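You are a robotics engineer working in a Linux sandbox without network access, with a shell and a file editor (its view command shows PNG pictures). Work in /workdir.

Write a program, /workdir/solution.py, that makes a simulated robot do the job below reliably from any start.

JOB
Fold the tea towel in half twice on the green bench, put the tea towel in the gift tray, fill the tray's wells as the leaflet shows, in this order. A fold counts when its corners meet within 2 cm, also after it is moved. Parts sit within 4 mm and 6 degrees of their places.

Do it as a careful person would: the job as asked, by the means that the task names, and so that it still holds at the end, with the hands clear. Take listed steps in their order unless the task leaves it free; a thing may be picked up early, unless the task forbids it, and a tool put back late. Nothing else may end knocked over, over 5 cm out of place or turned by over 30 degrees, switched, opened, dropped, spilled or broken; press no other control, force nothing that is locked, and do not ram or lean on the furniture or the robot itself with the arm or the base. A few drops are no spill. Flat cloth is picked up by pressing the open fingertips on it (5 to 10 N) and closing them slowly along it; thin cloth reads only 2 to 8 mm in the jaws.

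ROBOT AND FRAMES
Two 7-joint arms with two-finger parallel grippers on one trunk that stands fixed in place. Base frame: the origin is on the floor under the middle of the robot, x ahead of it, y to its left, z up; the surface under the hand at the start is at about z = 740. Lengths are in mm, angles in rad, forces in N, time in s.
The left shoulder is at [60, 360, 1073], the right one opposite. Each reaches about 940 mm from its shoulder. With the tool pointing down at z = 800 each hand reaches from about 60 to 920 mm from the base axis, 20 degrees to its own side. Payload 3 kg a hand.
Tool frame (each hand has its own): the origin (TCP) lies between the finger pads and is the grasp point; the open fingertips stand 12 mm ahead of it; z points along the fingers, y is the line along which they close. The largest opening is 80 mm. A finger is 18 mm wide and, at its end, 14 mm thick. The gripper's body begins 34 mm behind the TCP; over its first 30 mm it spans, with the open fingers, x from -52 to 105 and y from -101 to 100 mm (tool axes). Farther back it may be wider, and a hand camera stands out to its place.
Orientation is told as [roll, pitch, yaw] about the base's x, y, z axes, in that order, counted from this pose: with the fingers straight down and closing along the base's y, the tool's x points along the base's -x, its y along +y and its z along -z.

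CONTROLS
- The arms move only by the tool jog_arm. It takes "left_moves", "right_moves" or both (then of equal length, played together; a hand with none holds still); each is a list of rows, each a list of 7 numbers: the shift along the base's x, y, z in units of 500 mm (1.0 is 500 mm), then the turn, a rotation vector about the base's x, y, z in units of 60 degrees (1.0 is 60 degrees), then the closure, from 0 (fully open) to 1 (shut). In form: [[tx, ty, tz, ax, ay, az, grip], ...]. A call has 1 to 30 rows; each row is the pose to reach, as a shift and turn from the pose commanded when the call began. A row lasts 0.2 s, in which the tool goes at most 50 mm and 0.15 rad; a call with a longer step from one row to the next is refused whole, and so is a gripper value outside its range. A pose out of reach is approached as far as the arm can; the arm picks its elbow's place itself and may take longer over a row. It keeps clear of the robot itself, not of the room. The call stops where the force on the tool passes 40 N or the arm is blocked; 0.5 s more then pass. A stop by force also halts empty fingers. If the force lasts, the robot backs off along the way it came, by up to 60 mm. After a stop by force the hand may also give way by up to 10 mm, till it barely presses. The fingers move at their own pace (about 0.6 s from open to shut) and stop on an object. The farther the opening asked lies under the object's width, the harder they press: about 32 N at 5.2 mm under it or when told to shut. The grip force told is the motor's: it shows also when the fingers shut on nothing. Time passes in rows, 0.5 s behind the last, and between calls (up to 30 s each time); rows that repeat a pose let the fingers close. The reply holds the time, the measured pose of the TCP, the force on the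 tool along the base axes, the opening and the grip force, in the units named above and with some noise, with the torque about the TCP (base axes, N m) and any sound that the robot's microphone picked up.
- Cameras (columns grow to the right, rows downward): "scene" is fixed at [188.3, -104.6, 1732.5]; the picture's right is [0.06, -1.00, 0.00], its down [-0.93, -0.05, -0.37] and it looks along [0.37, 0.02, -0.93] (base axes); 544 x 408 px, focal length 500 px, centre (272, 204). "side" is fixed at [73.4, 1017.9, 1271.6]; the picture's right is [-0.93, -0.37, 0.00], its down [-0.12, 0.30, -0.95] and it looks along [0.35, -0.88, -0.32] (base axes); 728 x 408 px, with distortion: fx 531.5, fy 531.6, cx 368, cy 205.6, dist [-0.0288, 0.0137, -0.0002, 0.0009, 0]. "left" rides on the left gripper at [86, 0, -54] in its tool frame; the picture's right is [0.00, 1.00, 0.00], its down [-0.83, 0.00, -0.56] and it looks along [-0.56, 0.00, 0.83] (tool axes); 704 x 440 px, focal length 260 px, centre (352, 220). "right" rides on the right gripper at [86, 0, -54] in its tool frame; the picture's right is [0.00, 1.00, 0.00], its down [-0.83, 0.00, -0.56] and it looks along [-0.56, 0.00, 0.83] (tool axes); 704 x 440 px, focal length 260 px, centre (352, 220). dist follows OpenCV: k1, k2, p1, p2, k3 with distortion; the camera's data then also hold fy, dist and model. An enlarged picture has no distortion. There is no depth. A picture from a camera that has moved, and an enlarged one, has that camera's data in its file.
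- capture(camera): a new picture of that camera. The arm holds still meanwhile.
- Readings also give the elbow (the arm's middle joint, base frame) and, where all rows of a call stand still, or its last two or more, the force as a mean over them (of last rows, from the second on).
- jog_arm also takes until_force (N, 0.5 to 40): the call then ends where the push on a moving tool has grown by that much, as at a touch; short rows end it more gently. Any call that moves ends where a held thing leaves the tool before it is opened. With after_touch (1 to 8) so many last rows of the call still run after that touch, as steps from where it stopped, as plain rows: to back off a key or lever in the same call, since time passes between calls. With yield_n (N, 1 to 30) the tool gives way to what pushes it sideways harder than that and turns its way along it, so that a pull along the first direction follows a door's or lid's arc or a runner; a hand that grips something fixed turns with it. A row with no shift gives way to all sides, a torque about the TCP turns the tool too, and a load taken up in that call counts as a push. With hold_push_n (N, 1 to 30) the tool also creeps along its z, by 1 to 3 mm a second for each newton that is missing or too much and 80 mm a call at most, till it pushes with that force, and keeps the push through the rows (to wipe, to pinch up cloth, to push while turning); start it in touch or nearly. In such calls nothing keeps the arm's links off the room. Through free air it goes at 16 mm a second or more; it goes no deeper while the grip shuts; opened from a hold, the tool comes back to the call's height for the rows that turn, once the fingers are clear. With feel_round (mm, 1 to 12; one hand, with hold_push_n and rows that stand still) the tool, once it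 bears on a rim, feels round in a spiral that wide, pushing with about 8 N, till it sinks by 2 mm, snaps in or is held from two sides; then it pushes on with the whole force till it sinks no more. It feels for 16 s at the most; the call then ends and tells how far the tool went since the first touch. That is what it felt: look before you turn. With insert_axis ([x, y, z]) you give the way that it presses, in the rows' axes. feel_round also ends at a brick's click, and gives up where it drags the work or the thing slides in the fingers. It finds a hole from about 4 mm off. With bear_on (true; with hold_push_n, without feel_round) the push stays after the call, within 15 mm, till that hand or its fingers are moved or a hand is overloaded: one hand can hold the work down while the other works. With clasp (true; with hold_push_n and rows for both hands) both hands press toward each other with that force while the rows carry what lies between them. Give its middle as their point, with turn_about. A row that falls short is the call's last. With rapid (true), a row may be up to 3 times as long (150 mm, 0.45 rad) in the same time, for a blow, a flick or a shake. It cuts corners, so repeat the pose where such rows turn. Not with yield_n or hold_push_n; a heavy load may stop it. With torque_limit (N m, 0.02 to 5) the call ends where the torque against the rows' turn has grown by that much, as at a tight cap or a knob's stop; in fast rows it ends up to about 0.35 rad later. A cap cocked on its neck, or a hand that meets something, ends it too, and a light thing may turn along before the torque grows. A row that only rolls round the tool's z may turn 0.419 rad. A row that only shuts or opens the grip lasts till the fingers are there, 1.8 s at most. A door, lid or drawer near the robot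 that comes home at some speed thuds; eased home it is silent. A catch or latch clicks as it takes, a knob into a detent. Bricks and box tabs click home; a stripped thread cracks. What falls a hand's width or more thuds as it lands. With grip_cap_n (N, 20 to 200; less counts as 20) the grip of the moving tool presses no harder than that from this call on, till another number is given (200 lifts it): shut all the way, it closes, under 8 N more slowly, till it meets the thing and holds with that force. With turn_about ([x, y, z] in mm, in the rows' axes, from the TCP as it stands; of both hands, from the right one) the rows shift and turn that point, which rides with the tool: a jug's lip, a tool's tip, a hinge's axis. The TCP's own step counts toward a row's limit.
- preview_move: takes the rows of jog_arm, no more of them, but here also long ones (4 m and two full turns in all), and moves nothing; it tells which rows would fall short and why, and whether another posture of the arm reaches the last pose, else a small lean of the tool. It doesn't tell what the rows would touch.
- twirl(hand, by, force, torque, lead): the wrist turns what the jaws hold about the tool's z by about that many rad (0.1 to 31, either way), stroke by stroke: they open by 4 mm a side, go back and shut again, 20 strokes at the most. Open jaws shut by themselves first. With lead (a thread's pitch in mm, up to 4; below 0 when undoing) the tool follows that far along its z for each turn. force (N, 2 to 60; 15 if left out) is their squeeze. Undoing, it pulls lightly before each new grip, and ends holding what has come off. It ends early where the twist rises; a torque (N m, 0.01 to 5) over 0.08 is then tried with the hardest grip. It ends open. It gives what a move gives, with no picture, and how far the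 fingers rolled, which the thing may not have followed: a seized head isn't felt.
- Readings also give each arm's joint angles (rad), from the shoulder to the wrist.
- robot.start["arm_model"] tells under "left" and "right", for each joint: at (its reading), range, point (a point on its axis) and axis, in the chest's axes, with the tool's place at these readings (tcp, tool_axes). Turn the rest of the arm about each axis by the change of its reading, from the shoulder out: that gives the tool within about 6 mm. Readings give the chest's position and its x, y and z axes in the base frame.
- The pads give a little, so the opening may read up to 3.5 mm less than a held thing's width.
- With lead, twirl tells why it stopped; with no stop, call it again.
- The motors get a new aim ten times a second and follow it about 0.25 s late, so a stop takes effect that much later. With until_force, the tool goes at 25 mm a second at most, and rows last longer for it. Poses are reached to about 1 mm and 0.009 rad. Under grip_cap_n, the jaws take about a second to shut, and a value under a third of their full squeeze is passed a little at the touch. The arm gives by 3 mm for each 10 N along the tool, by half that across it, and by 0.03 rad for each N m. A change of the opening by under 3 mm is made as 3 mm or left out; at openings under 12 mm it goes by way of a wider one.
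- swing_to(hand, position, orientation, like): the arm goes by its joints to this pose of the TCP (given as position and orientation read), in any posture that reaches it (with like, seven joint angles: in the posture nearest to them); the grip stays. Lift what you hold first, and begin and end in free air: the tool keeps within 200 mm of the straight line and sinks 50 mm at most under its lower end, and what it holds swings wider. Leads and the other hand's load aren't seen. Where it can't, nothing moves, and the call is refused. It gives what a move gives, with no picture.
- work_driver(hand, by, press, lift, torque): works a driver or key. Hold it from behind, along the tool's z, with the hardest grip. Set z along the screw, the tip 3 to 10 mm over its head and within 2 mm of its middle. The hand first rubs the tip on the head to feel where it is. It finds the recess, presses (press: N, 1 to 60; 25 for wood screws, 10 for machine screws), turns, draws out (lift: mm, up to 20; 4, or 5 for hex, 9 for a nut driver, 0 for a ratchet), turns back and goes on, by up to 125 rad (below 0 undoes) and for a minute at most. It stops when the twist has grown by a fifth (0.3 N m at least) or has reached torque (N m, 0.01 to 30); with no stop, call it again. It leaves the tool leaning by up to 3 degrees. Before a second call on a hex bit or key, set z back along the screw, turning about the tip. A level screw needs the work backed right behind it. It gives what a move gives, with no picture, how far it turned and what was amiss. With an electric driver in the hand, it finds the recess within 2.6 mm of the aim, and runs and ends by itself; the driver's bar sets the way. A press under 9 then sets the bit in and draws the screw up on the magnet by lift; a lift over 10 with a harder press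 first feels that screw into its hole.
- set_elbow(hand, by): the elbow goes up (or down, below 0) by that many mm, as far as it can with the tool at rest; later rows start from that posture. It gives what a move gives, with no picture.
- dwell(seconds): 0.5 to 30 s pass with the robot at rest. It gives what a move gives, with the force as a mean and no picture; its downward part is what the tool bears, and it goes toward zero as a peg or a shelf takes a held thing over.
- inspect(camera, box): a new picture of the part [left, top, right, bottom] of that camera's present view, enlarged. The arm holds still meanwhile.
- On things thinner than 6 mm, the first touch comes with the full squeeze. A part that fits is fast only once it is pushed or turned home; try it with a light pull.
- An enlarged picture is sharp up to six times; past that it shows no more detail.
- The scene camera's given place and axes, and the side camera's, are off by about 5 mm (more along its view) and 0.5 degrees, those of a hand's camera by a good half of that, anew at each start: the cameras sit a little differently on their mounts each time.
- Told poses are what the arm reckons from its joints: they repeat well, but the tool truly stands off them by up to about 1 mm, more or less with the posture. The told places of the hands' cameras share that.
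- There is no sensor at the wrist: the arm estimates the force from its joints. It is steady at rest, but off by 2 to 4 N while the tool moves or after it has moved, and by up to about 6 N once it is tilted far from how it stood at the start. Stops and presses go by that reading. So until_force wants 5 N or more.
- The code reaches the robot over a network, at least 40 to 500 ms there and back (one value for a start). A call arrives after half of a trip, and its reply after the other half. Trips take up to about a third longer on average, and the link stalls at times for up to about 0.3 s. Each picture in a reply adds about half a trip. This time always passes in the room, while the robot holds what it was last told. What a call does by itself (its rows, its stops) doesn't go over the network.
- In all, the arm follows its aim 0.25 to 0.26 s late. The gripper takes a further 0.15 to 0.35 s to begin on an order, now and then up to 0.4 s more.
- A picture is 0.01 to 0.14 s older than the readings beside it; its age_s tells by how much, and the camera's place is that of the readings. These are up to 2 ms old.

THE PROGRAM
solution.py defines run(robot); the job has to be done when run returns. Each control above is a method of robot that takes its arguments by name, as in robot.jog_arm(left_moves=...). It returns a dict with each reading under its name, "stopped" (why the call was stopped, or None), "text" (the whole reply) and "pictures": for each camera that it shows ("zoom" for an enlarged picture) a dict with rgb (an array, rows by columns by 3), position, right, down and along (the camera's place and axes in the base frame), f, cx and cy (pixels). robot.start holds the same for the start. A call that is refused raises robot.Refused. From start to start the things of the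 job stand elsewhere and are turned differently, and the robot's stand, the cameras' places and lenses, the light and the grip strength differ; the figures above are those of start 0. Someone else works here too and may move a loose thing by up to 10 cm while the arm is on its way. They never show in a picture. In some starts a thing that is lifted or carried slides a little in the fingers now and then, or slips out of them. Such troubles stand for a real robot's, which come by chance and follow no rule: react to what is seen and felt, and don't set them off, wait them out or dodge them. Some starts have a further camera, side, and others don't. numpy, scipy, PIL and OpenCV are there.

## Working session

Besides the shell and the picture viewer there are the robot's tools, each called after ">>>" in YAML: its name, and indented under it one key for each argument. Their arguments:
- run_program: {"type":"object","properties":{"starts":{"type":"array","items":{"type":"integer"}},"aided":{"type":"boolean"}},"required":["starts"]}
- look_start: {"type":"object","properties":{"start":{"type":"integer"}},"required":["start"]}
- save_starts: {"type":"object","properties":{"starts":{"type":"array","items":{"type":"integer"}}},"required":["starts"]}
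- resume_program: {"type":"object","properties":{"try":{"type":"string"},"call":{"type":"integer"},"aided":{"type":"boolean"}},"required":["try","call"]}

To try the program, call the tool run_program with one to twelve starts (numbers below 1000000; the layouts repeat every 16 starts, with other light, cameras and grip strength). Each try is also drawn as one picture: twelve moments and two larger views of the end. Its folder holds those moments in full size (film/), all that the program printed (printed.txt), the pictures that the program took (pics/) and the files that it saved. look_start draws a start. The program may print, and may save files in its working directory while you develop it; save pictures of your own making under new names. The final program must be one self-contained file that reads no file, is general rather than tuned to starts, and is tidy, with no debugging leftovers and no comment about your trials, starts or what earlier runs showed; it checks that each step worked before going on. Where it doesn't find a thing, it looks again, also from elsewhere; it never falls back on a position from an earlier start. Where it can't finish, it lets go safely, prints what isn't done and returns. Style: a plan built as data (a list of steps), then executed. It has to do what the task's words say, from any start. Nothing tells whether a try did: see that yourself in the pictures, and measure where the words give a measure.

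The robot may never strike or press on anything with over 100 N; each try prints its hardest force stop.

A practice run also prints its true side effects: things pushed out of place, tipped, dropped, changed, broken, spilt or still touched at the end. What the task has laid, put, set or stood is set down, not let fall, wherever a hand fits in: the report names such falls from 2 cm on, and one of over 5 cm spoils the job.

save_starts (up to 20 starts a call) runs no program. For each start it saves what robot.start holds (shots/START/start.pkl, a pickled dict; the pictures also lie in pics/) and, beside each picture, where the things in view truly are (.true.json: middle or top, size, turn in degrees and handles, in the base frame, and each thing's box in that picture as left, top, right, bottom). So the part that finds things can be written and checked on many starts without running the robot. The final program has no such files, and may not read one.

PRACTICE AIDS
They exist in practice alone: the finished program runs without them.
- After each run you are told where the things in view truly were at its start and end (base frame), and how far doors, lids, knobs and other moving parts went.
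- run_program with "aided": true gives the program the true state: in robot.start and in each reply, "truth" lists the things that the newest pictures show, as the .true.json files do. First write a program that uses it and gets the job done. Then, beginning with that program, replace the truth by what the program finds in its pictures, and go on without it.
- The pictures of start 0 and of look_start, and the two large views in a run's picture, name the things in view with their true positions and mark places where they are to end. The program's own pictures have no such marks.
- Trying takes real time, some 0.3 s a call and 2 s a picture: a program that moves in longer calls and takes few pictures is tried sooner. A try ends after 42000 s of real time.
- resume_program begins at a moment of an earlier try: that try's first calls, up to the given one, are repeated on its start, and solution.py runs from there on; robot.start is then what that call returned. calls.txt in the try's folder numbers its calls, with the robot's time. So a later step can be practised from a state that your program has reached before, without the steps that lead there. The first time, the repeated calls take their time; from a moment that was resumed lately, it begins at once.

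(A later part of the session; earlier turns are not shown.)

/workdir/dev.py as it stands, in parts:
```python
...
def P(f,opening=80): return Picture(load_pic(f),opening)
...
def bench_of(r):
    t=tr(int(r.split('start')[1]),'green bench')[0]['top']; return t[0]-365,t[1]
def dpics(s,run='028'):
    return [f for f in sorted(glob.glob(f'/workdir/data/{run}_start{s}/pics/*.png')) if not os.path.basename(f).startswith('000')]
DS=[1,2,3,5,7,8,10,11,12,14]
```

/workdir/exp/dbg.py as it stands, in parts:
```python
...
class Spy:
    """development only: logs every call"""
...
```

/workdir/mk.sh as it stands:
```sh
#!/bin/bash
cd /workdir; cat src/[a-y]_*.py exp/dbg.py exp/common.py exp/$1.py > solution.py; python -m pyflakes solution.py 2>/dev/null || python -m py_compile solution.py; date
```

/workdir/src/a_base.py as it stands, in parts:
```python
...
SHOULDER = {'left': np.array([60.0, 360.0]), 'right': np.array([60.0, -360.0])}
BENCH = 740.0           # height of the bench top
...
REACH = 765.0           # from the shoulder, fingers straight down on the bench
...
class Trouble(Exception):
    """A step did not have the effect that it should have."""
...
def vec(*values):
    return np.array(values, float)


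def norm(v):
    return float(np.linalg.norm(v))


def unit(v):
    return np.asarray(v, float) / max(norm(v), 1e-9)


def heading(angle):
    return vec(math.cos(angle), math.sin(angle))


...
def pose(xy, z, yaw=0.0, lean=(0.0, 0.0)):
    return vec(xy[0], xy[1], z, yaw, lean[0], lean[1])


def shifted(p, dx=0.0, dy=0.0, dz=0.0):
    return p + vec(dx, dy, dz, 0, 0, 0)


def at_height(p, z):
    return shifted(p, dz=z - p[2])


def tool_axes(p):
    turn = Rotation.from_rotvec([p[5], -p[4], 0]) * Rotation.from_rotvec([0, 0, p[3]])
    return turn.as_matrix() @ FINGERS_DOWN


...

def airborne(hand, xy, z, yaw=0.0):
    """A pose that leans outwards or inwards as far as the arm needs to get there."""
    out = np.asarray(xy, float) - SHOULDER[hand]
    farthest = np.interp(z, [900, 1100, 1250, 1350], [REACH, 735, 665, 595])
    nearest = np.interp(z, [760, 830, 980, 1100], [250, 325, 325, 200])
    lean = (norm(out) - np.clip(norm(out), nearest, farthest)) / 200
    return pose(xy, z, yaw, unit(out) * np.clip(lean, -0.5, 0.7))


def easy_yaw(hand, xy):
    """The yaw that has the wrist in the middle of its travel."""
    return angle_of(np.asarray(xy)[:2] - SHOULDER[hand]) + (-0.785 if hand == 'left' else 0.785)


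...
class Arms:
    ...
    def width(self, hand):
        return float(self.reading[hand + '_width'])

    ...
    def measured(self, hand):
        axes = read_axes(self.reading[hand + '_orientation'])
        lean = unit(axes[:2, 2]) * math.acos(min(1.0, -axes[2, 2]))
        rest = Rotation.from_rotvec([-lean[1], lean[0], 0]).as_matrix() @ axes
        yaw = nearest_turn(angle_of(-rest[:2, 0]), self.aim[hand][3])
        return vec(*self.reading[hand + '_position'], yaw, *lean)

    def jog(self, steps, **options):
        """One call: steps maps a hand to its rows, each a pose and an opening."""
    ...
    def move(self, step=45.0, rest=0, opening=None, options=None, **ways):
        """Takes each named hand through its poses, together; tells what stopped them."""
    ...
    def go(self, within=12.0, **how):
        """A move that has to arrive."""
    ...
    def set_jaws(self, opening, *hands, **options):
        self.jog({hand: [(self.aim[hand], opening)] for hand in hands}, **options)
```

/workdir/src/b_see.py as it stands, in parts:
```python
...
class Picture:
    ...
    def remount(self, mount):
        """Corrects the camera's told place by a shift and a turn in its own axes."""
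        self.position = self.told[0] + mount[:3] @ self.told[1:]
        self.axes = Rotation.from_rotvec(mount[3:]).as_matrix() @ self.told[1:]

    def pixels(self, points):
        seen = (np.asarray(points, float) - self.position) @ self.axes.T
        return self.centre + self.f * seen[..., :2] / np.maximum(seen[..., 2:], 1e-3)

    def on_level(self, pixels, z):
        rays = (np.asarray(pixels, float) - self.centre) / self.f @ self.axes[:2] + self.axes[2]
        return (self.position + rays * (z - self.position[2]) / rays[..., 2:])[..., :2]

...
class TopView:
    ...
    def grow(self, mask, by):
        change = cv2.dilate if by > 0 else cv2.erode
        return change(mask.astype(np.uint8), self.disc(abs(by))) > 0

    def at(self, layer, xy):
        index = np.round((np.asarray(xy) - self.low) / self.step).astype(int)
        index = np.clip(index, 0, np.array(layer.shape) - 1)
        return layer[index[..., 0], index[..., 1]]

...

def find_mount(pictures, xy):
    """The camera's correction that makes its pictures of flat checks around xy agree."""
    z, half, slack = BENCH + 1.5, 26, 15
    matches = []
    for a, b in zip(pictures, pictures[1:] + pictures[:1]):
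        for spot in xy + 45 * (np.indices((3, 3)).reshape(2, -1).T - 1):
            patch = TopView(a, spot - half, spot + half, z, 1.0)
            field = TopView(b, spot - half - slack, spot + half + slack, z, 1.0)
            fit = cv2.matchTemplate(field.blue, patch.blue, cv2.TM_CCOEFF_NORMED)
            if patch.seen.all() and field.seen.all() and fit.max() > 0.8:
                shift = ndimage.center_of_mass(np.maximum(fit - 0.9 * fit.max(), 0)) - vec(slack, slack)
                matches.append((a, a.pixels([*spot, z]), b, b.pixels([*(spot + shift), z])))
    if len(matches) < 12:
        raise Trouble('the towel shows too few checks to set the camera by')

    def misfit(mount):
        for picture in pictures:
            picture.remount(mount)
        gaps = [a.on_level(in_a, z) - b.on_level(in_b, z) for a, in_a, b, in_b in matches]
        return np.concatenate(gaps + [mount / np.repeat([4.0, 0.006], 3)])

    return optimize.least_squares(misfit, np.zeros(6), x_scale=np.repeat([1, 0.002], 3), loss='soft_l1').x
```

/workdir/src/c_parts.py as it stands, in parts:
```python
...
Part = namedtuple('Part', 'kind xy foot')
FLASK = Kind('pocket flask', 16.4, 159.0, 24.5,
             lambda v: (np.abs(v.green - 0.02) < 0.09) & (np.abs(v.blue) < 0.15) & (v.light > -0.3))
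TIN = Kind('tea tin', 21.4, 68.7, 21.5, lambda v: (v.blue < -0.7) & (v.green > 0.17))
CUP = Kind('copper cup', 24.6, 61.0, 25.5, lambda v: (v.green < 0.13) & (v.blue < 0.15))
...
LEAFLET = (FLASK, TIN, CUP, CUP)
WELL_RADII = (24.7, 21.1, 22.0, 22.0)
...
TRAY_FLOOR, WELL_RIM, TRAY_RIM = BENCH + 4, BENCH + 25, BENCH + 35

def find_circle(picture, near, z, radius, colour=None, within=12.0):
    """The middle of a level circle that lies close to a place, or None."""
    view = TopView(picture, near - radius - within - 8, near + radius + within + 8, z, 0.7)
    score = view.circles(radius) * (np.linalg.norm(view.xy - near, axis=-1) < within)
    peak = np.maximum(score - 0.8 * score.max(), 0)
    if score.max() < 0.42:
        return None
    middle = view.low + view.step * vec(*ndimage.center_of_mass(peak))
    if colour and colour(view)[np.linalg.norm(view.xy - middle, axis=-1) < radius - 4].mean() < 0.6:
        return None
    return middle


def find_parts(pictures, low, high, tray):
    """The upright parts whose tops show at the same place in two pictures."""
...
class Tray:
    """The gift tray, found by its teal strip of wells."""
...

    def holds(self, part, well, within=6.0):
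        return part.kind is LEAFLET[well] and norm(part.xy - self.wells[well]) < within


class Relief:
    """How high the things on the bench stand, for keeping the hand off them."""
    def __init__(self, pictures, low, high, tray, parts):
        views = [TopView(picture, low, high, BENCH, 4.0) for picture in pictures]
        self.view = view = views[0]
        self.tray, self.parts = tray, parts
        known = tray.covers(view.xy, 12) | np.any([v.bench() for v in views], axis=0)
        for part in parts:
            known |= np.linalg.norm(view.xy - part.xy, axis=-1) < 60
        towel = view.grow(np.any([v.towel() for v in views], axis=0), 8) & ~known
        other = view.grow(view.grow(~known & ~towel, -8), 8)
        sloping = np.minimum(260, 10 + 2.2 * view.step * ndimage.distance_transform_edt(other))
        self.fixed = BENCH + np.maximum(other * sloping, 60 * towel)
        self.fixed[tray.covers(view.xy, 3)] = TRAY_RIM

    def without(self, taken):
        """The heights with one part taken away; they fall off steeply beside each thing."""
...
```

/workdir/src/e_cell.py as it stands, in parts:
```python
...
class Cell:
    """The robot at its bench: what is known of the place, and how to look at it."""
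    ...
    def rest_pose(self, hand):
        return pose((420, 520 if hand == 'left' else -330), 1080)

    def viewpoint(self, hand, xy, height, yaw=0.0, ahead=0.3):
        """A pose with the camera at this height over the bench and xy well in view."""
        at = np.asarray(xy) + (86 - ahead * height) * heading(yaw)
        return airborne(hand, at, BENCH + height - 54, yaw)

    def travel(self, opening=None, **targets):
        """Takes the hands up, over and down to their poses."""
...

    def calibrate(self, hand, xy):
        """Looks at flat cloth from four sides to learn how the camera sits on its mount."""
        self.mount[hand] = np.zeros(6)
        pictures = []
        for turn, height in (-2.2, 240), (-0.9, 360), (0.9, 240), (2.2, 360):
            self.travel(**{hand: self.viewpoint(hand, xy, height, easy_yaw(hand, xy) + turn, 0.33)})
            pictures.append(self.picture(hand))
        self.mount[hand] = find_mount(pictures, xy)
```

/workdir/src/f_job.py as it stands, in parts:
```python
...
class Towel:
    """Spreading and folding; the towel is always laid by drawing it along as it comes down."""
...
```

View /workdir/v/a.png

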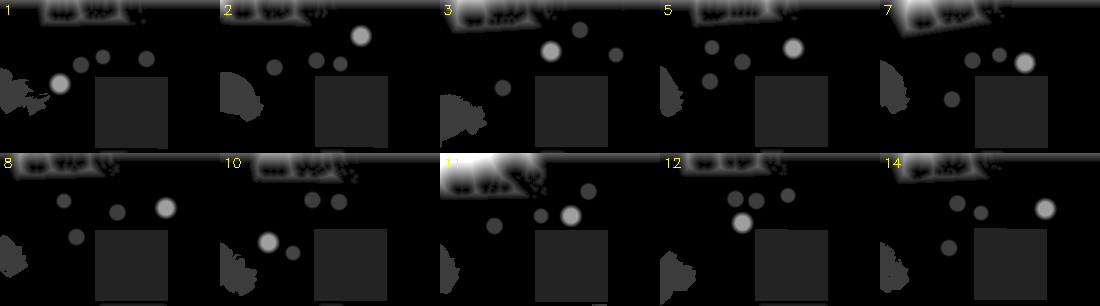

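```bash
cd /workdir && python - <<'E'
p='/workdir/src/b_see.py'; s=open(p).read()
s=s[:s.index('def find_mount')]+'''def find_mount(sightings, z):
    """The camera's correction that makes all sightings (picture, pixel) of each mark agree."""
    def misfit(mount):
        gaps = [mount / np.repeat([8.0, 0.015], 3)]
        for mark in sightings:
            for picture, _ in mark:
                picture.remount(mount)
            places = np.array([picture.on_level(pixel, z) for picture, pixel in mark])
            gaps.append((places - places.mean(axis=0)).ravel())
        return np.concatenate(gaps)

    return optimize.least_squares(misfit, np.zeros(6), x_scale=np.repeat([1, 0.002], 3), loss='soft_l1').x
'''
open(p,'w').write(s)
p='/workdir/src/e_cell.py'; s=open(p).read()
s=s[:s.index('\n    def calibrate')]
open(p,'w').write(s)
p='/workdir/src/c_parts.py'; s=open(p).read()
s=s.replace("other = view.grow(view.grow(~known & ~towel, -8), 8)","other = view.grow(view.grow(view.grow(~known & ~towel, -8), 40), -32)")
s=s.replace("within=6.0","within=12.0")
open(p,'w').write(s)
p='/workdir/src/a_base.py'; s=open(p).read()
old=s[s.index('def airborne'):s.index('def easy_yaw')]
s=s.replace(old,'''def reach_limits(z):
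    """How near to and far from its shoulder a hand gets at this height, fingers straight down."""
    return (np.interp(z, [760, 830, 980, 1100], [250, 325, 325, 200]),
            np.interp(z, [900, 1100, 1250, 1350], [REACH, 735, 665, 595]))


def within_reach(hand, p):
    out = p[:2] - SHOULDER[hand]
    nearest, farthest = reach_limits(p[2])
    return nearest - 25 < norm(out) - 170 * p[4:] @ unit(out) < farthest + 5


def airborne(hand, xy, z, yaw=0.0):
    """A pose that leans outwards or inwards as far as the arm needs to get there."""
    out = np.asarray(xy, float) - SHOULDER[hand]
    lean = (norm(out) - np.clip(norm(out), *reach_limits(z))) / 200
    return pose(xy, z, yaw, unit(out) * np.clip(lean, -0.5, 0.7))


''')
open(p,'w').write(s)
E
cat > src/h_pack.py <<'E'


def grid(xs, ys, zs):
    return np.array(np.meshgrid(xs, ys, zs)).reshape(3, -1).T


class Packer:
    """Moves the parts with the right hand, low over the bench and clear of their neighbours."""

    HAND = 'right'
    BITE = 10.0         # how far under a part's top the TCP holds it
    PLAY = 22.0         # how much wider than the top the jaws come down
    BODY = np.vstack([grid(np.linspace(-52, 40, 11), np.linspace(-101, 101, 21), [-34, -70]),
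                      grid(np.linspace(45, 105, 7), np.linspace(-30, 30, 7), [-34, -70]),
                      grid(np.linspace(-55, 55, 7), np.linspace(-55, 55, 7), [-110])])

    def __init__(self, cell):
        self.cell, self.arms = cell, cell.arms

    # -- looking

    def survey(self):
        """Looks down from one place after another until the tray and all parts are found."""
        cell = self.cell
        low, high = vec(cell.near + 4, cell.right_edge + 8), vec(cell.near + 700, cell.left_edge - 8)
        self.arms.opening[self.HAND] = 80.0
        cell.travel(left=cell.rest_pose('left'))
        pictures, relief = [], None
        for ahead, aside in [(130, 170), (130, 390), (340, 610), (340, 390), (340, 170), (130, 610),
                             (130, 800), (300, 800), (240, 500), (240, 280), (240, 60), (420, 280)]:
            view = airborne(self.HAND, (cell.near + ahead, cell.right_edge + aside), 1100, math.pi)
            view[4] = max(view[4], 0.4)
            if within_reach(self.HAND, view):
                cell.travel(right=view)
                pictures.append(cell.picture(self.HAND))
            if len(pictures) >= 5:
                tray = Tray(pictures, low, high)
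                relief = Relief(pictures, low, high, tray, find_parts(pictures, low, high, tray))
                if len(relief.parts) == len(LEAFLET):
                    break
        return relief

    def calibrate(self, tray):
        """Looks at the wells from four sides to learn how the camera sits on its mount."""
        cell = self.cell
        sightings = [[] for _ in tray.wells]
        for turn, height in (2.2, 380), (0.9, 260), (-0.9, 380), (-2.2, 260):
            yaw = easy_yaw(self.HAND, tray.strip) + turn
            cell.travel(right=cell.viewpoint(self.HAND, tray.strip, height, yaw, 0.4))
            picture = cell.picture(self.HAND)
            for mark, well, radius in zip(sightings, tray.wells, WELL_RADII):
                seen = find_circle(picture, well, WELL_RIM, radius, within=15)
                if seen is not None:
                    mark.append((picture, picture.pixels([*seen, WELL_RIM])))
        if sum(map(len, sightings)) < 11:
            raise Trouble('the wells do not show from all sides')
        cell.mount[self.HAND] = find_mount([mark for mark in sightings if mark], WELL_RIM)

    def pinpoint(self, near, z, radius, yaw, floor, colour=None):
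        """The middle of a circle, seen from close above it."""
        self.cell.travel(right=airborne(self.HAND, near, max(z + 90, floor), yaw))
        middle = find_circle(self.cell.picture(self.HAND), near, z, radius, colour)
        if middle is None:
            raise Trouble('something is no longer where it was seen')
        return middle

    # -- room for the hand

    def holding(self, kind, xy, foot, yaw, tilt):
        """The pose that holds a part standing on this level; it leans about the jaws' own line."""
        return pose(xy, foot + kind.height - self.BITE, yaw, tilt * heading(yaw))

    def clearance(self, relief, heights, kind, p):
        inner = kind.radius + self.PLAY / 2
        fingers = np.vstack([grid([-9, 9], [inner, inner + 7, inner + 14], [12]), grid([-9, 9], [inner + 26], [-10])])
        points = p[:3] + np.vstack([self.BODY, fingers, fingers * [1, -1, 1]]) @ tool_axes(p).T
        return np.min(points[:, 2] - relief.view.at(heights, points[:, :2]))

    def best_hold(self, relief, heights, kind, xy, foot, tilt, wish):
        """The pose with the most room around it, turned as little as may be from a wished yaw."""
        options = []
        for yaw in easy_yaw(self.HAND, xy) + np.linspace(-2.4, 2.4, 33):
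            p = self.holding(kind, xy, foot, yaw, tilt)
            if within_reach(self.HAND, p) and within_reach(self.HAND, shifted(p, dz=80)):
                options.append((min(self.clearance(relief, heights, kind, p), 16) - 0.6 * abs(yaw - wish), p))
        return max(options, key=lambda option: option[0], default=(-math.inf, None))

    def choose_holds(self, relief, part, xy, foot):
        """The poses for taking a part and for setting it down, or None where there is no room."""
        heights, options = relief.without(part), []
        for tilt in 0, 0.2, -0.2, 0.3, 0.4, -0.4, 0.5, 0.6, -0.6, -0.75:
            room, place = self.best_hold(relief, heights, part.kind, xy, foot, tilt, 0.0)
            if place is not None:
                room_there, pick = self.best_hold(relief, heights, part.kind, part.xy, part.foot, tilt, place[3])
                options.append((min(room, room_there), min(room, room_there) - 3 * abs(tilt), pick, place))
        room, _, pick, place = max(options, key=lambda option: option[1], default=(0, 0, None, None))
        return (pick, place) if room > 3 else None

    def low_way(self, relief, part, pick, place):
        """From above one pose to above the other, no higher than what lies between demands."""
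        heights, tilt = relief.without(part), pick[4:] @ heading(pick[3])
        count = max(4, math.ceil(max(norm(place[:2] - pick[:2]) / 20, abs(place[3] - pick[3]) / 0.08)))
        rim = np.array([(part.kind.girth + 10) * heading(angle) for angle in np.arange(12) * math.pi / 6])
        way, lifts = [], []
        for s in np.linspace(0, 1, count + 1):
            yaw = pick[3] + (place[3] - pick[3]) * np.interp(s, [0.2, 0.9], [0, 1])
            p = self.holding(part.kind, pick[:2] + (place[:2] - pick[:2]) * s, BENCH, yaw, tilt)
            way.append(p)
            lifts.append(max(relief.view.at(heights, p[:2] + rim).max() - BENCH + 16,
                             12 - self.clearance(relief, heights, part.kind, p)))
        return [shifted(p, dz=lift) for p, lift in zip(way, ndimage.maximum_filter1d(lifts, 5))]

    # -- the hand on the parts

    def check_hold(self, kind):
        if abs(self.arms.width(self.HAND) - 2 * kind.radius) > 6:
            raise Trouble(f'the {kind.name} is not between the fingers')

    def bring(self, relief, part, pick, place):
        """Takes a part and brings it to just above its place."""
        arms, kind = self.arms, part.kind
        floor = max(p.foot + p.kind.height for p in relief.parts if norm(p.xy - part.xy) < 170) + 25
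        arms.opening[self.HAND] = 2 * kind.radius + self.PLAY
        pick[:2] = self.pinpoint(part.xy, part.foot + kind.height, kind.radius, pick[3], floor, kind.colour)
        arms.go(right=[at_height(pick, arms.aim[self.HAND][2]), shifted(pick, dz=self.BITE + 22)])
        if arms.move(step=5, options={'until_force': 10}, right=pick):
            raise Trouble(f'the hand met something at the {kind.name}')
        arms.set_jaws(0, self.HAND)
        self.check_hold(kind)
        arms.go(step=30, right=self.low_way(relief, part, pick, place), rest=1)
        self.check_hold(kind)

    def lower(self, place):
        """Goes down until the part bears on something; tells how far above its place that is."""
        self.arms.move(step=4, options={'until_force': 6}, right=shifted(place, dz=-5))
        return self.arms.measured(self.HAND)[2] - place[2]

    def release(self, kind):
        arms = self.arms
        arms.set_jaws(2 * kind.radius + self.PLAY, self.HAND)
        arms.move(step=30, right=shifted(arms.aim[self.HAND], dz=70))

    def set_aside(self, relief, part):
        """Stands a part on the free strip to the right of the tray."""
        cell = self.cell
        spots = grid(np.arange(cell.near + 70, cell.near + 450, 20), cell.right_edge + vec(80, 110), [0])[:, :2]
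        room = ndimage.distance_transform_edt(relief.without(part) < BENCH + 5) * relief.view.step
        spots = [xy for xy in spots if 340 < norm(xy - SHOULDER[self.HAND]) < 700]
        for xy in sorted(spots, key=lambda xy: 0.02 * abs(xy[0] - cell.near - 330) - min(relief.view.at(room, xy), 105))[:6]:
            holds = self.choose_holds(relief, part, xy, BENCH)
            if holds:
                self.bring(relief, part, *holds)
                self.lower(holds[1])
                return self.release(part.kind)
        raise Trouble(f'there is no room to take the {part.kind.name}')

    def seat(self, relief, part, well, holds):
        """Brings a part to its well and feels it in."""
        arms, (pick, place) = self.arms, holds
        place[:2] = self.pinpoint(relief.tray.wells[well], WELL_RIM, WELL_RADII[well], place[3], 940)
        self.bring(relief, part, pick, place)
        short = self.lower(place)
        if short > 3:
            arms.jog({self.HAND: [(arms.aim[self.HAND], 0)] * 3}, hold_push_n=12, feel_round=6, insert_axis=[0, 0, -1])
        self.release(part.kind)
E
cat > exp/p1.py <<'E'
def run(robot):
    robot=Spy(robot); cell=Cell(robot); A=cell.arms; cell.survey(); t=Towel(cell); K=Packer(cell)
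    say=lambda s:(robot.log.write(f'## #{robot.n} {s}\n'),robot.log.flush())
    def errs(R):
        say('survey '+' '.join(f"{p.kind.name[-3:]}{min((p.xy-x['centre'][:2] for x in robot.T[p.kind.name]),key=norm).round()}" for p in R.parts)+f" tray {(R.tray.compartment-[x for x in robot.T['gift tray'] if 'top' in x][0]['top'][:2]).round()}")
    R=K.survey(); errs(R); K.calibrate(R.tray); say(f"mount {cell.mount['right'].round(4).tolist()}")
    pp=K.pinpoint
    def pin(near,z,*a,**k):
        m=pp(near,z,*a,**k); tt=[x for x in robot.T['gift tray'] if 'top' in x][0]['top']
        c=[vec(*x['centre'][:2]) for n in(FLASK,TIN,CUP) for x in robot.T[n.name]] if z!=WELL_RIM else [vec(tt[0]+102-68*i,tt[1]-139) for i in range(4)]
        say(f"  pin z{z:.0f} err {min((m-q for q in c),key=norm).round(1)}"); return m
    K.pinpoint=pin
    ch=K.choose_holds
    def choose(R,part,xy,foot):
        h=ch(R,part,xy,foot); say(f"  holds {part.kind.name} "+('None' if h is None else f"{h[0].round(2).tolist()} {h[1].round(2).tolist()}")); return h
    K.choose_holds=choose
    lo=K.lower
    def lower(p):
        s=lo(p); say(f"  lower short {s:.1f} w{A.width('right')}"); return s
    K.lower=lower
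    for _ in range(9):
        try:
            R=K.survey(); errs(R)
            way=[p for p in R.parts if p.xy[0]<cell.near+440 and p.xy[1]>t.right_y-140]
            if way: K.set_aside(R,max(way,key=lambda p:(p.kind.height,p.xy[1]))); continue
            todo=[w for w in range(4) if not any(R.tray.holds(p,w) for p in R.parts)]
            if not todo: say('DONE'); break
            w=todo[0]; part=[p for p in R.parts if p.kind is LEAFLET[w] and not any(R.tray.holds(p,i) for i in range(4))][0]
            h=K.choose_holds(R,part,R.tray.wells[w],TRAY_FLOOR)
            if h: K.seat(R,part,w,h)
            else: K.set_aside(R,part)
        except Trouble as e:
            say('TROUBLE '+str(e)); A.set_jaws(80,'right'); A.move(right=shifted(A.aim['right'],dz=100))
    for n in (FLASK,TIN,CUP): say(str([(x['centre'],x['tilt']) for x in robot.T[n.name]]))
E
./mk.sh p1; cat > th.py <<'E'
from dev import *
class C: pass
for s in DS:
    fs=dpics(s); X0,by=bench_of(f'start{s}'); ps=[P(f) for f in fs[4:8]]
    low,high=vec(X0+4,by-632),vec(X0+700,by+632)
    tray=Tray(ps,low,high); parts=find_parts(ps,low,high,tray); R=Relief(ps,low,high,tray,parts)
    c=C(); c.arms=None; K=Packer(c); o=[]
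    for w,k in enumerate(LEAFLET):
        part=[p for p in R.parts if p.kind is k and p.foot==BENCH][0]
        h=K.choose_holds(R,part,tray.wells[w],TRAY_FLOOR)
        if h:
            way=K.low_way(R,part,*h)
            o.append(f"{k.name[-3:]} yaw {h[0][3]:.1f}>{h[1][3]:.1f} tilt {h[0][4:]@heading(h[0][3]):.1f} lift {max(p[2] for p in way)-h[0][2]:.0f} {'' if all(within_reach('right',p) for p in way) else 'OUT'}")
        else: o.append(k.name[-3:]+' None')
        R.parts=[p for p in R.parts if p is not part]+[Part(k,tray.wells[w],TRAY_FLOOR)]
    print(s,' | '.join(o))
E
time python th.py
```

```text
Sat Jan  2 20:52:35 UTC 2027
1 ask yaw -0.1>-0.1 tilt 0.0 lift 51  | tin yaw 1.1>-0.1 tilt 0.5 lift 179  | cup yaw -0.3>-0.0 tilt 0.0 lift 179  | cup yaw -0.1>-0.0 tilt 0.0 lift 81 
2 ask yaw -0.0>-0.1 tilt 0.6 lift 51  | tin yaw 1.5>-0.1 tilt 0.5 lift 179  | cup yaw -0.1>-0.1 tilt 0.2 lift 89  | cup yaw 0.1>-0.0 tilt 0.5 lift 81 
3 ask yaw -0.1>0.0 tilt 0.3 lift 51  | tin yaw 0.8>-0.0 tilt 0.5 lift 179  | cup yaw 0.2>0.9 tilt 0.6 lift 179  | cup yaw -0.1>-0.0 tilt 0.0 lift 81 
5 ask yaw -0.0>0.0 tilt 0.0 lift 51  | tin yaw 0.5>-0.0 tilt 0.5 lift 161  | cup yaw -0.0>-0.0 tilt 0.0 lift 90  | cup yaw 0.0>-0.0 tilt 0.0 lift 81 
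7 ask yaw 0.1>0.0 tilt 0.0 lift 51  | tin yaw 1.1>0.1 tilt 0.5 lift 179  | cup yaw -0.1>-0.0 tilt 0.0 lift 51  | cup yaw -0.0>0.0 tilt -0.2 lift 101 
8 ask yaw -0.0>0.0 tilt 0.0 lift 51  | tin yaw -0.1>-0.0 tilt 0.5 lift 166  | cup yaw 0.0>-0.0 tilt 0.0 lift 52  | cup yaw -0.1>-0.0 tilt 0.0 lift 90 
10 ask yaw 0.1>0.1 tilt 0.0 lift 85  | tin yaw -0.1>-0.1 tilt 0.5 lift 111  | cup yaw -0.1>-0.0 tilt 0.0 lift 90  | cup yaw 0.1>0.0 tilt -0.2 lift 120 
11 ask yaw -0.1>-0.1 tilt 0.0 lift 51  | tin yaw -0.7>0.1 tilt 0.5 lift 179  | cup yaw -0.0>0.0 tilt 0.4 lift 179  | cup yaw 0.0>0.0 tilt 0.2 lift 81 
12 ask yaw 0.0>-0.0 tilt 0.0 lift 51  | tin yaw 0.0>-0.0 tilt 0.4 lift 179  | cup yaw 0.5>-0.0 tilt 0.0 lift 90  | cup yaw -0.1>-0.0 tilt -0.2 lift 101 
14 ask yaw 0.1>0.0 tilt 0.0 lift 51  | tin yaw 1.3>0.0 tilt 0.5 lift 179  | cup yaw 0.4>0.1 tilt 0.4 lift 90  | cup yaw -0.1>-0.1 tilt 0.0 lift 81 
real	0m10.552s
user	0m10.089s
sys	0m0.570s
```

```bash
cd /workdir && python - <<'E'
p='/workdir/src/h_pack.py'; s=open(p).read()
a=s.index('    def low_way'); b=s.index('    # -- the hand on the parts')
s=s[:a]+'''    def low_way(self, relief, part, pick, place):
        """From above one pose to above the other, round tall things and low over the rest."""
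        heights, tilt = relief.without(part), pick[4:] @ heading(pick[3])
        rim = np.array([(part.kind.girth + 10) * heading(angle) for angle in np.arange(12) * math.pi / 6])
        options = []
        for lane in [], [place[1] + 150], [place[1] - 150]:
            corners = np.array([pick[:2], *[(x, y) for y in lane for x in (pick[0], place[0])], place[:2]])
            gone = np.cumsum([0, *np.linalg.norm(np.diff(corners, axis=0), axis=1) + 1])
            way, lifts = [], []
            for s in np.linspace(0, 1, 4 + round(max(gone[-1] / 20, abs(place[3] - pick[3]) / 0.08))):
                xy = vec(*[np.interp(s * gone[-1], gone, values) for values in corners.T])
                way.append(self.holding(part.kind, xy, BENCH, np.interp(s, [0.15, 0.8], [pick[3], place[3]]), tilt))
                lifts.append(max(relief.view.at(heights, xy + rim).max() - BENCH + 16,
                                 10 - self.clearance(relief, heights, part.kind, way[-1])))
            way = [shifted(p, dz=lift) for p, lift in zip(way, ndimage.maximum_filter1d(lifts, 5))]
            options.append((max(lifts) + gone[-1] / 10 + 100 * sum(not within_reach(self.HAND, p) for p in way), way))
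        return min(options, key=lambda option: option[0])[1]

'''+s[b:]
open(p,'w').write(s)
E
./mk.sh p1; python th.py
```

```text
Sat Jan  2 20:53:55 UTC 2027
1 ask yaw -0.1>-0.1 tilt 0.0 lift 51  | tin yaw 1.1>-0.1 tilt 0.5 lift 103  | cup yaw -0.3>-0.0 tilt 0.0 lift 51  | cup yaw -0.1>-0.0 tilt 0.0 lift 51 
2 ask yaw -0.0>-0.1 tilt 0.6 lift 51  | tin yaw 1.5>-0.1 tilt 0.5 lift 104  | cup yaw -0.1>-0.1 tilt 0.2 lift 51  | cup yaw 0.1>-0.0 tilt 0.5 lift 51 
3 ask yaw -0.1>0.0 tilt 0.3 lift 51  | tin yaw 0.8>-0.0 tilt 0.5 lift 103  | cup yaw 0.2>0.9 tilt 0.6 lift 179  | cup yaw -0.1>-0.0 tilt 0.0 lift 51 
5 ask yaw -0.0>0.0 tilt 0.0 lift 51  | tin yaw 0.5>-0.0 tilt 0.5 lift 95  | cup yaw -0.0>-0.0 tilt 0.0 lift 51  | cup yaw 0.0>-0.0 tilt 0.0 lift 51 
7 ask yaw 0.1>0.0 tilt 0.0 lift 51  | tin yaw 1.1>0.1 tilt 0.5 lift 111  | cup yaw -0.1>-0.0 tilt 0.0 lift 51  | cup yaw -0.0>0.0 tilt -0.2 lift 53 
8 ask yaw -0.0>0.0 tilt 0.0 lift 51  | tin yaw -0.1>-0.0 tilt 0.5 lift 95  | cup yaw 0.0>-0.0 tilt 0.0 lift 51  | cup yaw -0.1>-0.0 tilt 0.0 lift 51 
10 ask yaw 0.1>0.1 tilt 0.0 lift 85  | tin yaw -0.1>-0.1 tilt 0.5 lift 111  | cup yaw -0.1>-0.0 tilt 0.0 lift 89  | cup yaw 0.1>0.0 tilt -0.2 lift 53 
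11 ask yaw -0.1>-0.1 tilt 0.0 lift 51  | tin yaw -0.7>0.1 tilt 0.5 lift 111  | cup yaw -0.0>0.0 tilt 0.4 lift 51  | cup yaw 0.0>0.0 tilt 0.2 lift 53 
12 ask yaw 0.0>-0.0 tilt 0.0 lift 51  | tin yaw 0.0>-0.0 tilt 0.4 lift 119  | cup yaw 0.5>-0.0 tilt 0.0 lift 89  | cup yaw -0.1>-0.0 tilt -0.2 lift 61 
14 ask yaw 0.1>0.0 tilt 0.0 lift 51  | tin yaw 1.3>0.0 tilt 0.5 lift 119  | cup yaw 0.4>0.1 tilt 0.4 lift 51  | cup yaw -0.1>-0.1 tilt 0.0 lift 61 
```

>>> run_program:
  starts: [7,3,12]
  aided: true

```text
start 7: the program ran to its end; ended at 334 s after 156 calls; force stops 0; side effects: none; picture: runs/029_start7/film.png
truly, at the start (base frame, mm): tea towel middle [551.0, 345.0, 758.0], its own corners [[474.0, 295.0, 741.0], [547.0, 245.0, 741.0], [571.0, 462.0, 741.0], [491.0, 441.0, 748.0]], 27% lying open; green bench top [645.0, 100.0, 740.0], turned 90.0 degrees; gift tray top [450.0, -143.0, 744.0], turned 90.0 degrees; copper cup middle [656.0, -19.0, 770.0], turned 32.0 degrees; copper cup middle [499.0, 68.0, 770.0], turned -149.0 degrees; tea tin middle [680.0, -127.0, 775.0], turned 78.0 degrees; pocket flask middle [647.0, -230.0, 820.0], turned -120.0 degrees; gift tray middle [450.0, -180.0, 757.0], turned -90.0 degrees; large mug box middle [940.0, -340.0, 840.0], turned -88.0 degrees; gift leaflet middle [871.0, 71.0, 873.0], turned -81.0 degrees; large mug box middle [940.0, -450.0, 840.0], turned -91.0 degrees
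truly, at the end (base frame, mm): tea towel middle [551.0, 345.0, 758.0], its own corners [[474.0, 295.0, 741.0], [547.0, 245.0, 741.0], [571.0, 462.0, 741.0], [491.0, 441.0, 748.0]], 27% lying open; green bench top [645.0, 100.0, 740.0], turned 90.0 degrees; gift tray top [450.0, -143.0, 744.0], turned 90.0 degrees; copper cup middle [416.0, -283.0, 774.0], turned 33.0 degrees; copper cup middle [350.0, -282.0, 774.0], turned -171.0 degrees; tea tin middle [485.0, -282.0, 779.0], turned 25.0 degrees; pocket flask middle [553.0, -282.0, 824.0], turned -123.0 degrees; large mug box middle [940.0, -340.0, 840.0], turned -88.0 degrees; gift tray middle [451.0, -180.0, 757.0], turned -90.0 degrees; large mug box middle [940.0, -450.0, 840.0], turned -91.0 degrees

start 3: the program ran to its end; ended at 377 s after 157 calls; force stops 0; side effects: none; picture: runs/029_start3/film.png
truly, at the start (base frame, mm): tea towel middle [570.0, 185.0, 756.0], its own corners [[531.0, 103.0, 741.0], [623.0, 82.0, 741.0], [521.0, 299.0, 741.0], [490.0, 235.0, 743.0]], 27% lying open; green bench top [795.0, 0.0, 740.0], turned 90.0 degrees; gift tray top [600.0, -243.0, 744.0], turned 90.0 degrees; copper cup middle [926.0, -311.0, 770.0], turned -48.0 degrees; copper cup middle [694.0, -3.0, 770.0], turned 41.0 degrees; tea tin middle [827.0, -456.0, 775.0], turned 28.0 degrees; pocket flask middle [841.0, -196.0, 820.0], turned 140.0 degrees; gift tray middle [600.0, -280.0, 757.0], turned -90.0 degrees
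truly, at the end (base frame, mm): tea towel middle [570.0, 185.0, 756.0], its own corners [[531.0, 103.0, 741.0], [623.0, 82.0, 741.0], [521.0, 299.0, 741.0], [490.0, 235.0, 743.0]], 27% lying open; green bench top [795.0, 0.0, 740.0], turned 90.0 degrees; gift tray top [604.0, -237.0, 744.0], turned 89.0 degrees; copper cup middle [501.0, -375.0, 774.0], turned -45.0 degrees; copper cup middle [569.0, -376.0, 774.0], turned 36.0 degrees; tea tin middle [637.0, -375.0, 779.0], turned -44.0 degrees; pocket flask middle [705.0, -377.0, 824.0], turned 143.0 degrees; gift tray middle [603.0, -274.0, 757.0], turned -91.0 degrees; large mug box middle [1090.0, -440.0, 840.0], turned -88.0 degrees; large mug box middle [1090.0, -550.0, 840.0], turned -91.0 degrees

start 12: the program ran to its end; ended at 256 s after 133 calls; force stops 0; side effects: none; picture: runs/029_start12/film.png
truly, at the start (base frame, mm): tea towel middle [414.0, 227.0, 755.0], its own corners [[376.0, 155.0, 741.0], [448.0, 114.0, 745.0], [373.0, 339.0, 741.0], [305.0, 349.0, 741.0]], 30% lying open; green bench top [645.0, 0.0, 740.0], turned 90.0 degrees; gift tray top [450.0, -243.0, 744.0], turned 90.0 degrees; copper cup middle [716.0, -53.0, 770.0], turned -96.0 degrees; copper cup middle [708.0, -138.0, 770.0], turned 49.0 degrees; tea tin middle [730.0, -265.0, 775.0], turned 8.0 degrees; pocket flask middle [619.0, -82.0, 820.0], turned 153.0 degrees; gift tray middle [450.0, -280.0, 757.0], turned -90.0 degrees; gift leaflet middle [900.0, -50.0, 873.0], turned -90.0 degrees; large mug box middle [940.0, -440.0, 840.0], turned -88.0 degrees
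truly, at the end (base frame, mm): tea towel middle [414.0, 227.0, 755.0], its own corners [[376.0, 155.0, 741.0], [448.0, 114.0, 745.0], [373.0, 339.0, 741.0], [305.0, 349.0, 741.0]], 30% lying open; green bench top [645.0, 0.0, 740.0], turned 90.0 degrees; gift tray top [451.0, -244.0, 744.0], turned 90.0 degrees; copper cup middle [417.0, -383.0, 774.0], turned -124.0 degrees; copper cup middle [350.0, -384.0, 774.0], turned 52.0 degrees; tea tin middle [486.0, -383.0, 779.0], turned 6.0 degrees; pocket flask middle [554.0, -383.0, 824.0], turned 150.0 degrees; large mug box middle [940.0, -440.0, 840.0], turned -88.0 degrees; large mug box middle [940.0, -550.0, 840.0], turned -91.0 degrees; gift tray middle [451.0, -281.0, 757.0], turned -90.0 degrees
```

```bash
cd /workdir && for d in runs/029_*; do echo $d; grep '^##' $d/log.txt; done
```

```text
runs/029_start12
## #15 survey ask[-1. -2.] tin[-2.  1.] cup[ 0. -1.] cup[-2. -2.] tray [-1.  1.]
## #23 mount [-0.3785, -1.2784, -0.6079, -0.0022, 0.0015, -0.0007]
## #35 survey ask[1. 0.] tin[0. 1.] cup[2. 1.] cup[2. 0.] tray [2. 2.]
## #35   holds pocket flask [620.0, -82.0, 889.0, 0.05, 0.0, 0.0] [554.0, -380.0, 893.0, -0.01, 0.0, -0.0]
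## #38   pin z765 err [1.4 0.5]
## #40   pin z899 err [0.6 0.5]
## #45   lower short -0.5 w31.4
## #59 survey ask[1. 0.] tin[0. 1.] cup[2. 1.] cup[2. 0.] tray [0. 2.]
## #59   holds tea tin [730.0, -264.0, 798.7, 0.03, 0.5, 0.01] [484.0, -380.0, 802.7, -0.01, 0.5, -0.01]
## #62   pin z765 err [1.7 0.4]
## #64   pin z809 err [0.1 0.9]
## #69   lower short -0.4 w42.0
## #83 survey ask[1. 0.] tin[1. 0.] cup[2. 1.] cup[2. 0.] tray [-1.  2.]
## #83   holds copper cup [718.0, -52.0, 791.0, 0.47, 0.0, 0.0] [416.0, -380.0, 795.0, -0.02, 0.0, -0.0]
## #86   pin z765 err [1.3 0.1]
## #88   pin z801 err [-0.1  0.9]
## #93   lower short 16.5 w49.6
## #108 survey ask[2. 1.] tin[2. 1.] cup[1. 1.] cup[2. 0.] tray [-1.  3.]
## #108   holds copper cup [710.0, -138.0, 791.0, -0.09, -0.2, 0.02] [349.15, -380.85, 795.0, -0.04, -0.2, 0.01]
## #111   pin z765 err [ 1.5 -0.1]
## #113   pin z801 err [0.4 1.2]
## #119   lower short 0.5 w50.1
## #133 survey ask[0. 1.] tin[2. 1.] cup[1. 1.] cup[2. 0.] tray [1. 4.]
## #133 DONE
## #133 [([554.0, -383.0, 824.0], 0)]
## #133 [([486.0, -383.0, 779.0], 0)]
## #133 [([417.0, -383.0, 774.0], 0), ([350.0, -384.0, 774.0], 0)]
runs/029_start3
## #15 survey ask[ 1. -2.] tin[1. 0.] cup[ 2. -3.] cup[ 2. -1.] tray [2. 0.]
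## #23 mount [0.0612, 0.2948, 0.0692, 0.0043, 0.0018, -0.0013]
## #35 survey ask[1. 0.] tin[-1.  0.] cup[ 0. -1.] cup[0. 1.] tray [-1.  1.]
## #35   holds copper cup [694.0, -4.0, 791.0, 0.1, 0.0, 0.0] [714.0, -562.0, 791.0, 0.04, 0.0, 0.0]
## #38   pin z801 err [-0.9 -0.5]
## #44   lower short -0.4 w49.8
## #58 survey ask[1. 0.] tin[-1.  0.] cup[1. 0.] cup[0. 1.] tray [-1.  1.]
## #58   holds pocket flask [842.0, -196.0, 889.0, -0.06, 0.3, -0.02] [701.0, -381.0, 893.0, 0.0, 0.3, 0.0]
## #61   pin z765 err [ 0.3 -0. ]
## #63   pin z899 err [-0.5 -0.4]
## #68   lower short -0.1 w31.5
## #82 survey ask[-1.  0.] tin[-1.  0.] cup[1. 0.] cup[0. 1.] tray [-2.  0.]
## #82   holds tea tin [826.0, -456.0, 798.7, 1.26, 0.15, 0.48] [632.0, -381.0, 802.7, -0.0, 0.5, -0.0]
## #85   pin z765 err [ 0.6 -0.9]
## #87   pin z809 err [-0.  -0.7]
## #93   lower short 20.8 w42.2
## #108 survey ask[ 0. -1.] tin[ 0. -1.] cup[-1.  0.] cup[ 0. -1.] tray [-2.  1.]
## #108   holds copper cup [714.0, -562.0, 791.0, 0.04, 0.0, 0.0] [565.16, -374.29, 795.0, 0.01, 0.0, 0.0]
## #111   pin z765 err [-1.7  0.2]
## #113   pin z801 err [-1.1 -0.6]
## #118   lower short -0.4 w49.8
## #132 survey ask[ 0. -1.] tin[ 0. -1.] cup[0. 0.] cup[0. 1.] tray [-2.  1.]
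## #132   holds copper cup [926.0, -310.0, 791.0, -0.06, 0.6, -0.03] [497.05, -373.02, 795.0, 0.01, 0.6, 0.0]
## #135   pin z765 err [-1.6  1.5]
## #137   pin z801 err [-2.  -0.3]
## #143   lower short -0.4 w48.6
## #157 survey ask[-1. -1.] tin[-1. -1.] cup[-1. -2.] cup[ 1. -1.] tray [1. 3.]
## #157 DONE
## #157 [([705.0, -377.0, 824.0], 0)]
## #157 [([637.0, -375.0, 779.0], 0)]
## #157 [([501.0, -375.0, 774.0], 0), ([569.0, -376.0, 774.0], 0)]
runs/029_start7
## #15 survey ask[-1.  0.] tin[-2. -3.] cup[-2. -5.] cup[ 1. -8.] tray [-0.  0.]
## #23 mount [-2.1381, -1.1207, -3.1146, 0.0026, 0.0014, 0.0005]
## #35 survey ask[1. 0.] tin[-2. -1.] cup[ 0. -1.] cup[ 1. -2.] tray [0. 2.]
## #35   holds copper cup [500.0, 66.0, 791.0, 0.05, 0.0, 0.0] [614.0, -454.0, 791.0, 0.02, 0.0, 0.0]
## #38   pin z801 err [-0.4 -0.8]
## #44   lower short 15.9 w48.8
## #58 survey ask[1. 0.] tin[-2. -1.] cup[ 0. -1.] cup[-1.  3.] tray [-0.  2.]
## #58   holds pocket flask [648.0, -230.0, 889.0, 0.1, 0.0, 0.0] [552.0, -280.0, 893.0, 0.05, 0.0, 0.0]
## #61   pin z765 err [ 0.4 -0.3]
## #63   pin z899 err [-0.2 -0.4]
## #68   lower short 0.1 w31.6
## #82 survey ask[ 0. -1.] tin[-2. -1.] cup[ 0. -1.] cup[-1.  3.] tray [-1.  2.]
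## #82   holds tea tin [678.0, -128.0, 798.7, 0.99, 0.27, 0.42] [483.0, -280.0, 802.7, 0.07, 0.5, 0.04]
## #85   pin z765 err [ 0.2 -0.2]
## #87   pin z809 err [-0.4 -1. ]
## #92   lower short 0.4 w42.1
## #106 survey ask[-1. -1.] tin[2. 0.] cup[ 0. -1.] cup[-1.  3.] tray [-1.  2.]
## #106   holds copper cup [656.0, -20.0, 791.0, -0.05, 0.0, -0.0] [415.0, -280.0, 795.0, -0.04, 0.0, -0.0]
## #109   pin z765 err [ 0.2 -0.3]
## #111   pin z801 err [-0.7  0.2]
## #117   lower short 17.3 w49.5
## #132 survey ask[1. 0.] tin[1. 0.] cup[-1.  3.] cup[0. 1.] tray [-1.  2.]
## #132   holds copper cup [612.0, -444.0, 791.0, 0.03, -0.2, -0.01] [347.0, -280.0, 795.0, 0.01, -0.2, -0.0]
## #135   pin z765 err [0.5 0. ]
## #137   pin z801 err [-1.5  0.2]
## #142   lower short 1.1 w49.5
## #156 survey ask[1. 0.] tin[1. 0.] cup[0. 1.] cup[ 2. -2.] tray [0. 3.]
## #156 DONE
## #156 [([553.0, -282.0, 824.0], 0)]
## #156 [([485.0, -282.0, 779.0], 0)]
## #156 [([416.0, -283.0, 774.0], 0), ([350.0, -282.0, 774.0], 0)]
```

```bash
cd /workdir && f(){ grep -E "^($2) " runs/$1/log.txt | sed -e 's/jog_arm //' -e 's/| l .* | r/r/' | cut -c1-260; }; f 029_start7 '42|43|44|45|46|116|117|118|119|141|142'; echo; f 029_start3 '92|93|94|95'; echo;  f 029_start12 '92|93|94|95|44|45'; grep -c REACH runs/029_*/log.txt; sed -n 94,96p runs/029_start3/calls.txt | cut -c1-400
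```

```text
42 set_aside>bring t=87  r [600 -390 853] F[-0 -1 0] w49.9
43 set_aside>bring t=90  r [614 -454 807] F[-1 -2 1] w48.8
44 set_aside>lower>lower t=91 stopped in row 3 (right hand): the force on the tool changed by as much as was asked; the commanded pose now lies on the row's line, as far along as the tool got r [614 -454 807] F[-0 -1 -0] w48.8
45 set_aside>release>set_jaws t=92  r [614 -454 807] F[-0 -1 -0] w71.8
46 set_aside>release t=94  r [614 -454 876] F[-1 -1 -1] w71.8
116 seat>bring t=247  r [416 -281 842] F[-0 -1 -1] w49.9
117 seat>lower>lower t=249 stopped in row 9 (right hand): the force on the tool changed by as much as was asked; the commanded pose now lies on the row's line, as far along as the tool got r [416 -281 812] F[-0 1 1] w49.5
118 seat t=254 stopped in row 3 (right hand): it sank and bears again, or is held from two sides; the commanded pose is now the measured one r [415 -283 794] F[-1 -1 4] w49.5
119 seat>release>set_jaws t=256  r [415 -283 794] F[-0 -1 1] w71.8
141 seat>bring t=305  r [349 -282 846] F[-0 -1 1] w49.5
142 seat>lower>lower t=309 stopped in row 14 (right hand): the force on the tool changed by as much as was asked; the commanded pose now lies on the row's line, as far along as the tool got r [348 -282 796] F[-1 -0 1] w49.5

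92 seat>bring t=208  r [634 -382 926] F[2 1 -1] w42.2
93 seat>lower>lower t=214 stopped in row 27 (right hand): the force on the tool changed by as much as was asked; the commanded pose now lies on the row's line, as far along as the tool got r [635 -382 824] F[2 1 0] w42.2
94 seat t=233  r [635 -375 802] F[-1 2 6] w42.2
95 seat>release>set_jaws t=235  r [635 -375 802] F[2 3 0] w65.0

44 seat>bring t=77  r [553 -381 940] F[0 0 -2] w31.4
45 seat>lower>lower t=80 stopped in row 13 (right hand): the force on the tool changed by as much as was asked; the commanded pose now lies on the row's line, as far along as the tool got r [554 -382 892] F[-0 -2 -1] w31.4
92 seat>bring t=174  r [418 -382 879] F[-0 -2 -1] w49.8
93 seat>lower>lower t=178 stopped in row 19 (right hand): the force on the tool changed by as much as was asked; the commanded pose now lies on the row's line, as far along as the tool got r [418 -382 812] F[0 -0 -1] w49.6
94 seat t=183 stopped in row 3 (right hand): it sank and bears again, or is held from two sides; the commanded pose is now the measured one r [417 -383 793] F[-1 -1 1] w49.6
95 seat>release>set_jaws t=184  r [417 -383 793] F[-1 -1 1] w71.4
runs/029_start12/log.txt:1
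runs/029_start3/log.txt:0
runs/029_start7/log.txt:0
94 233.2 s jog_arm
95 235.1 s jog_arm
96 236.6 s jog_arm
```

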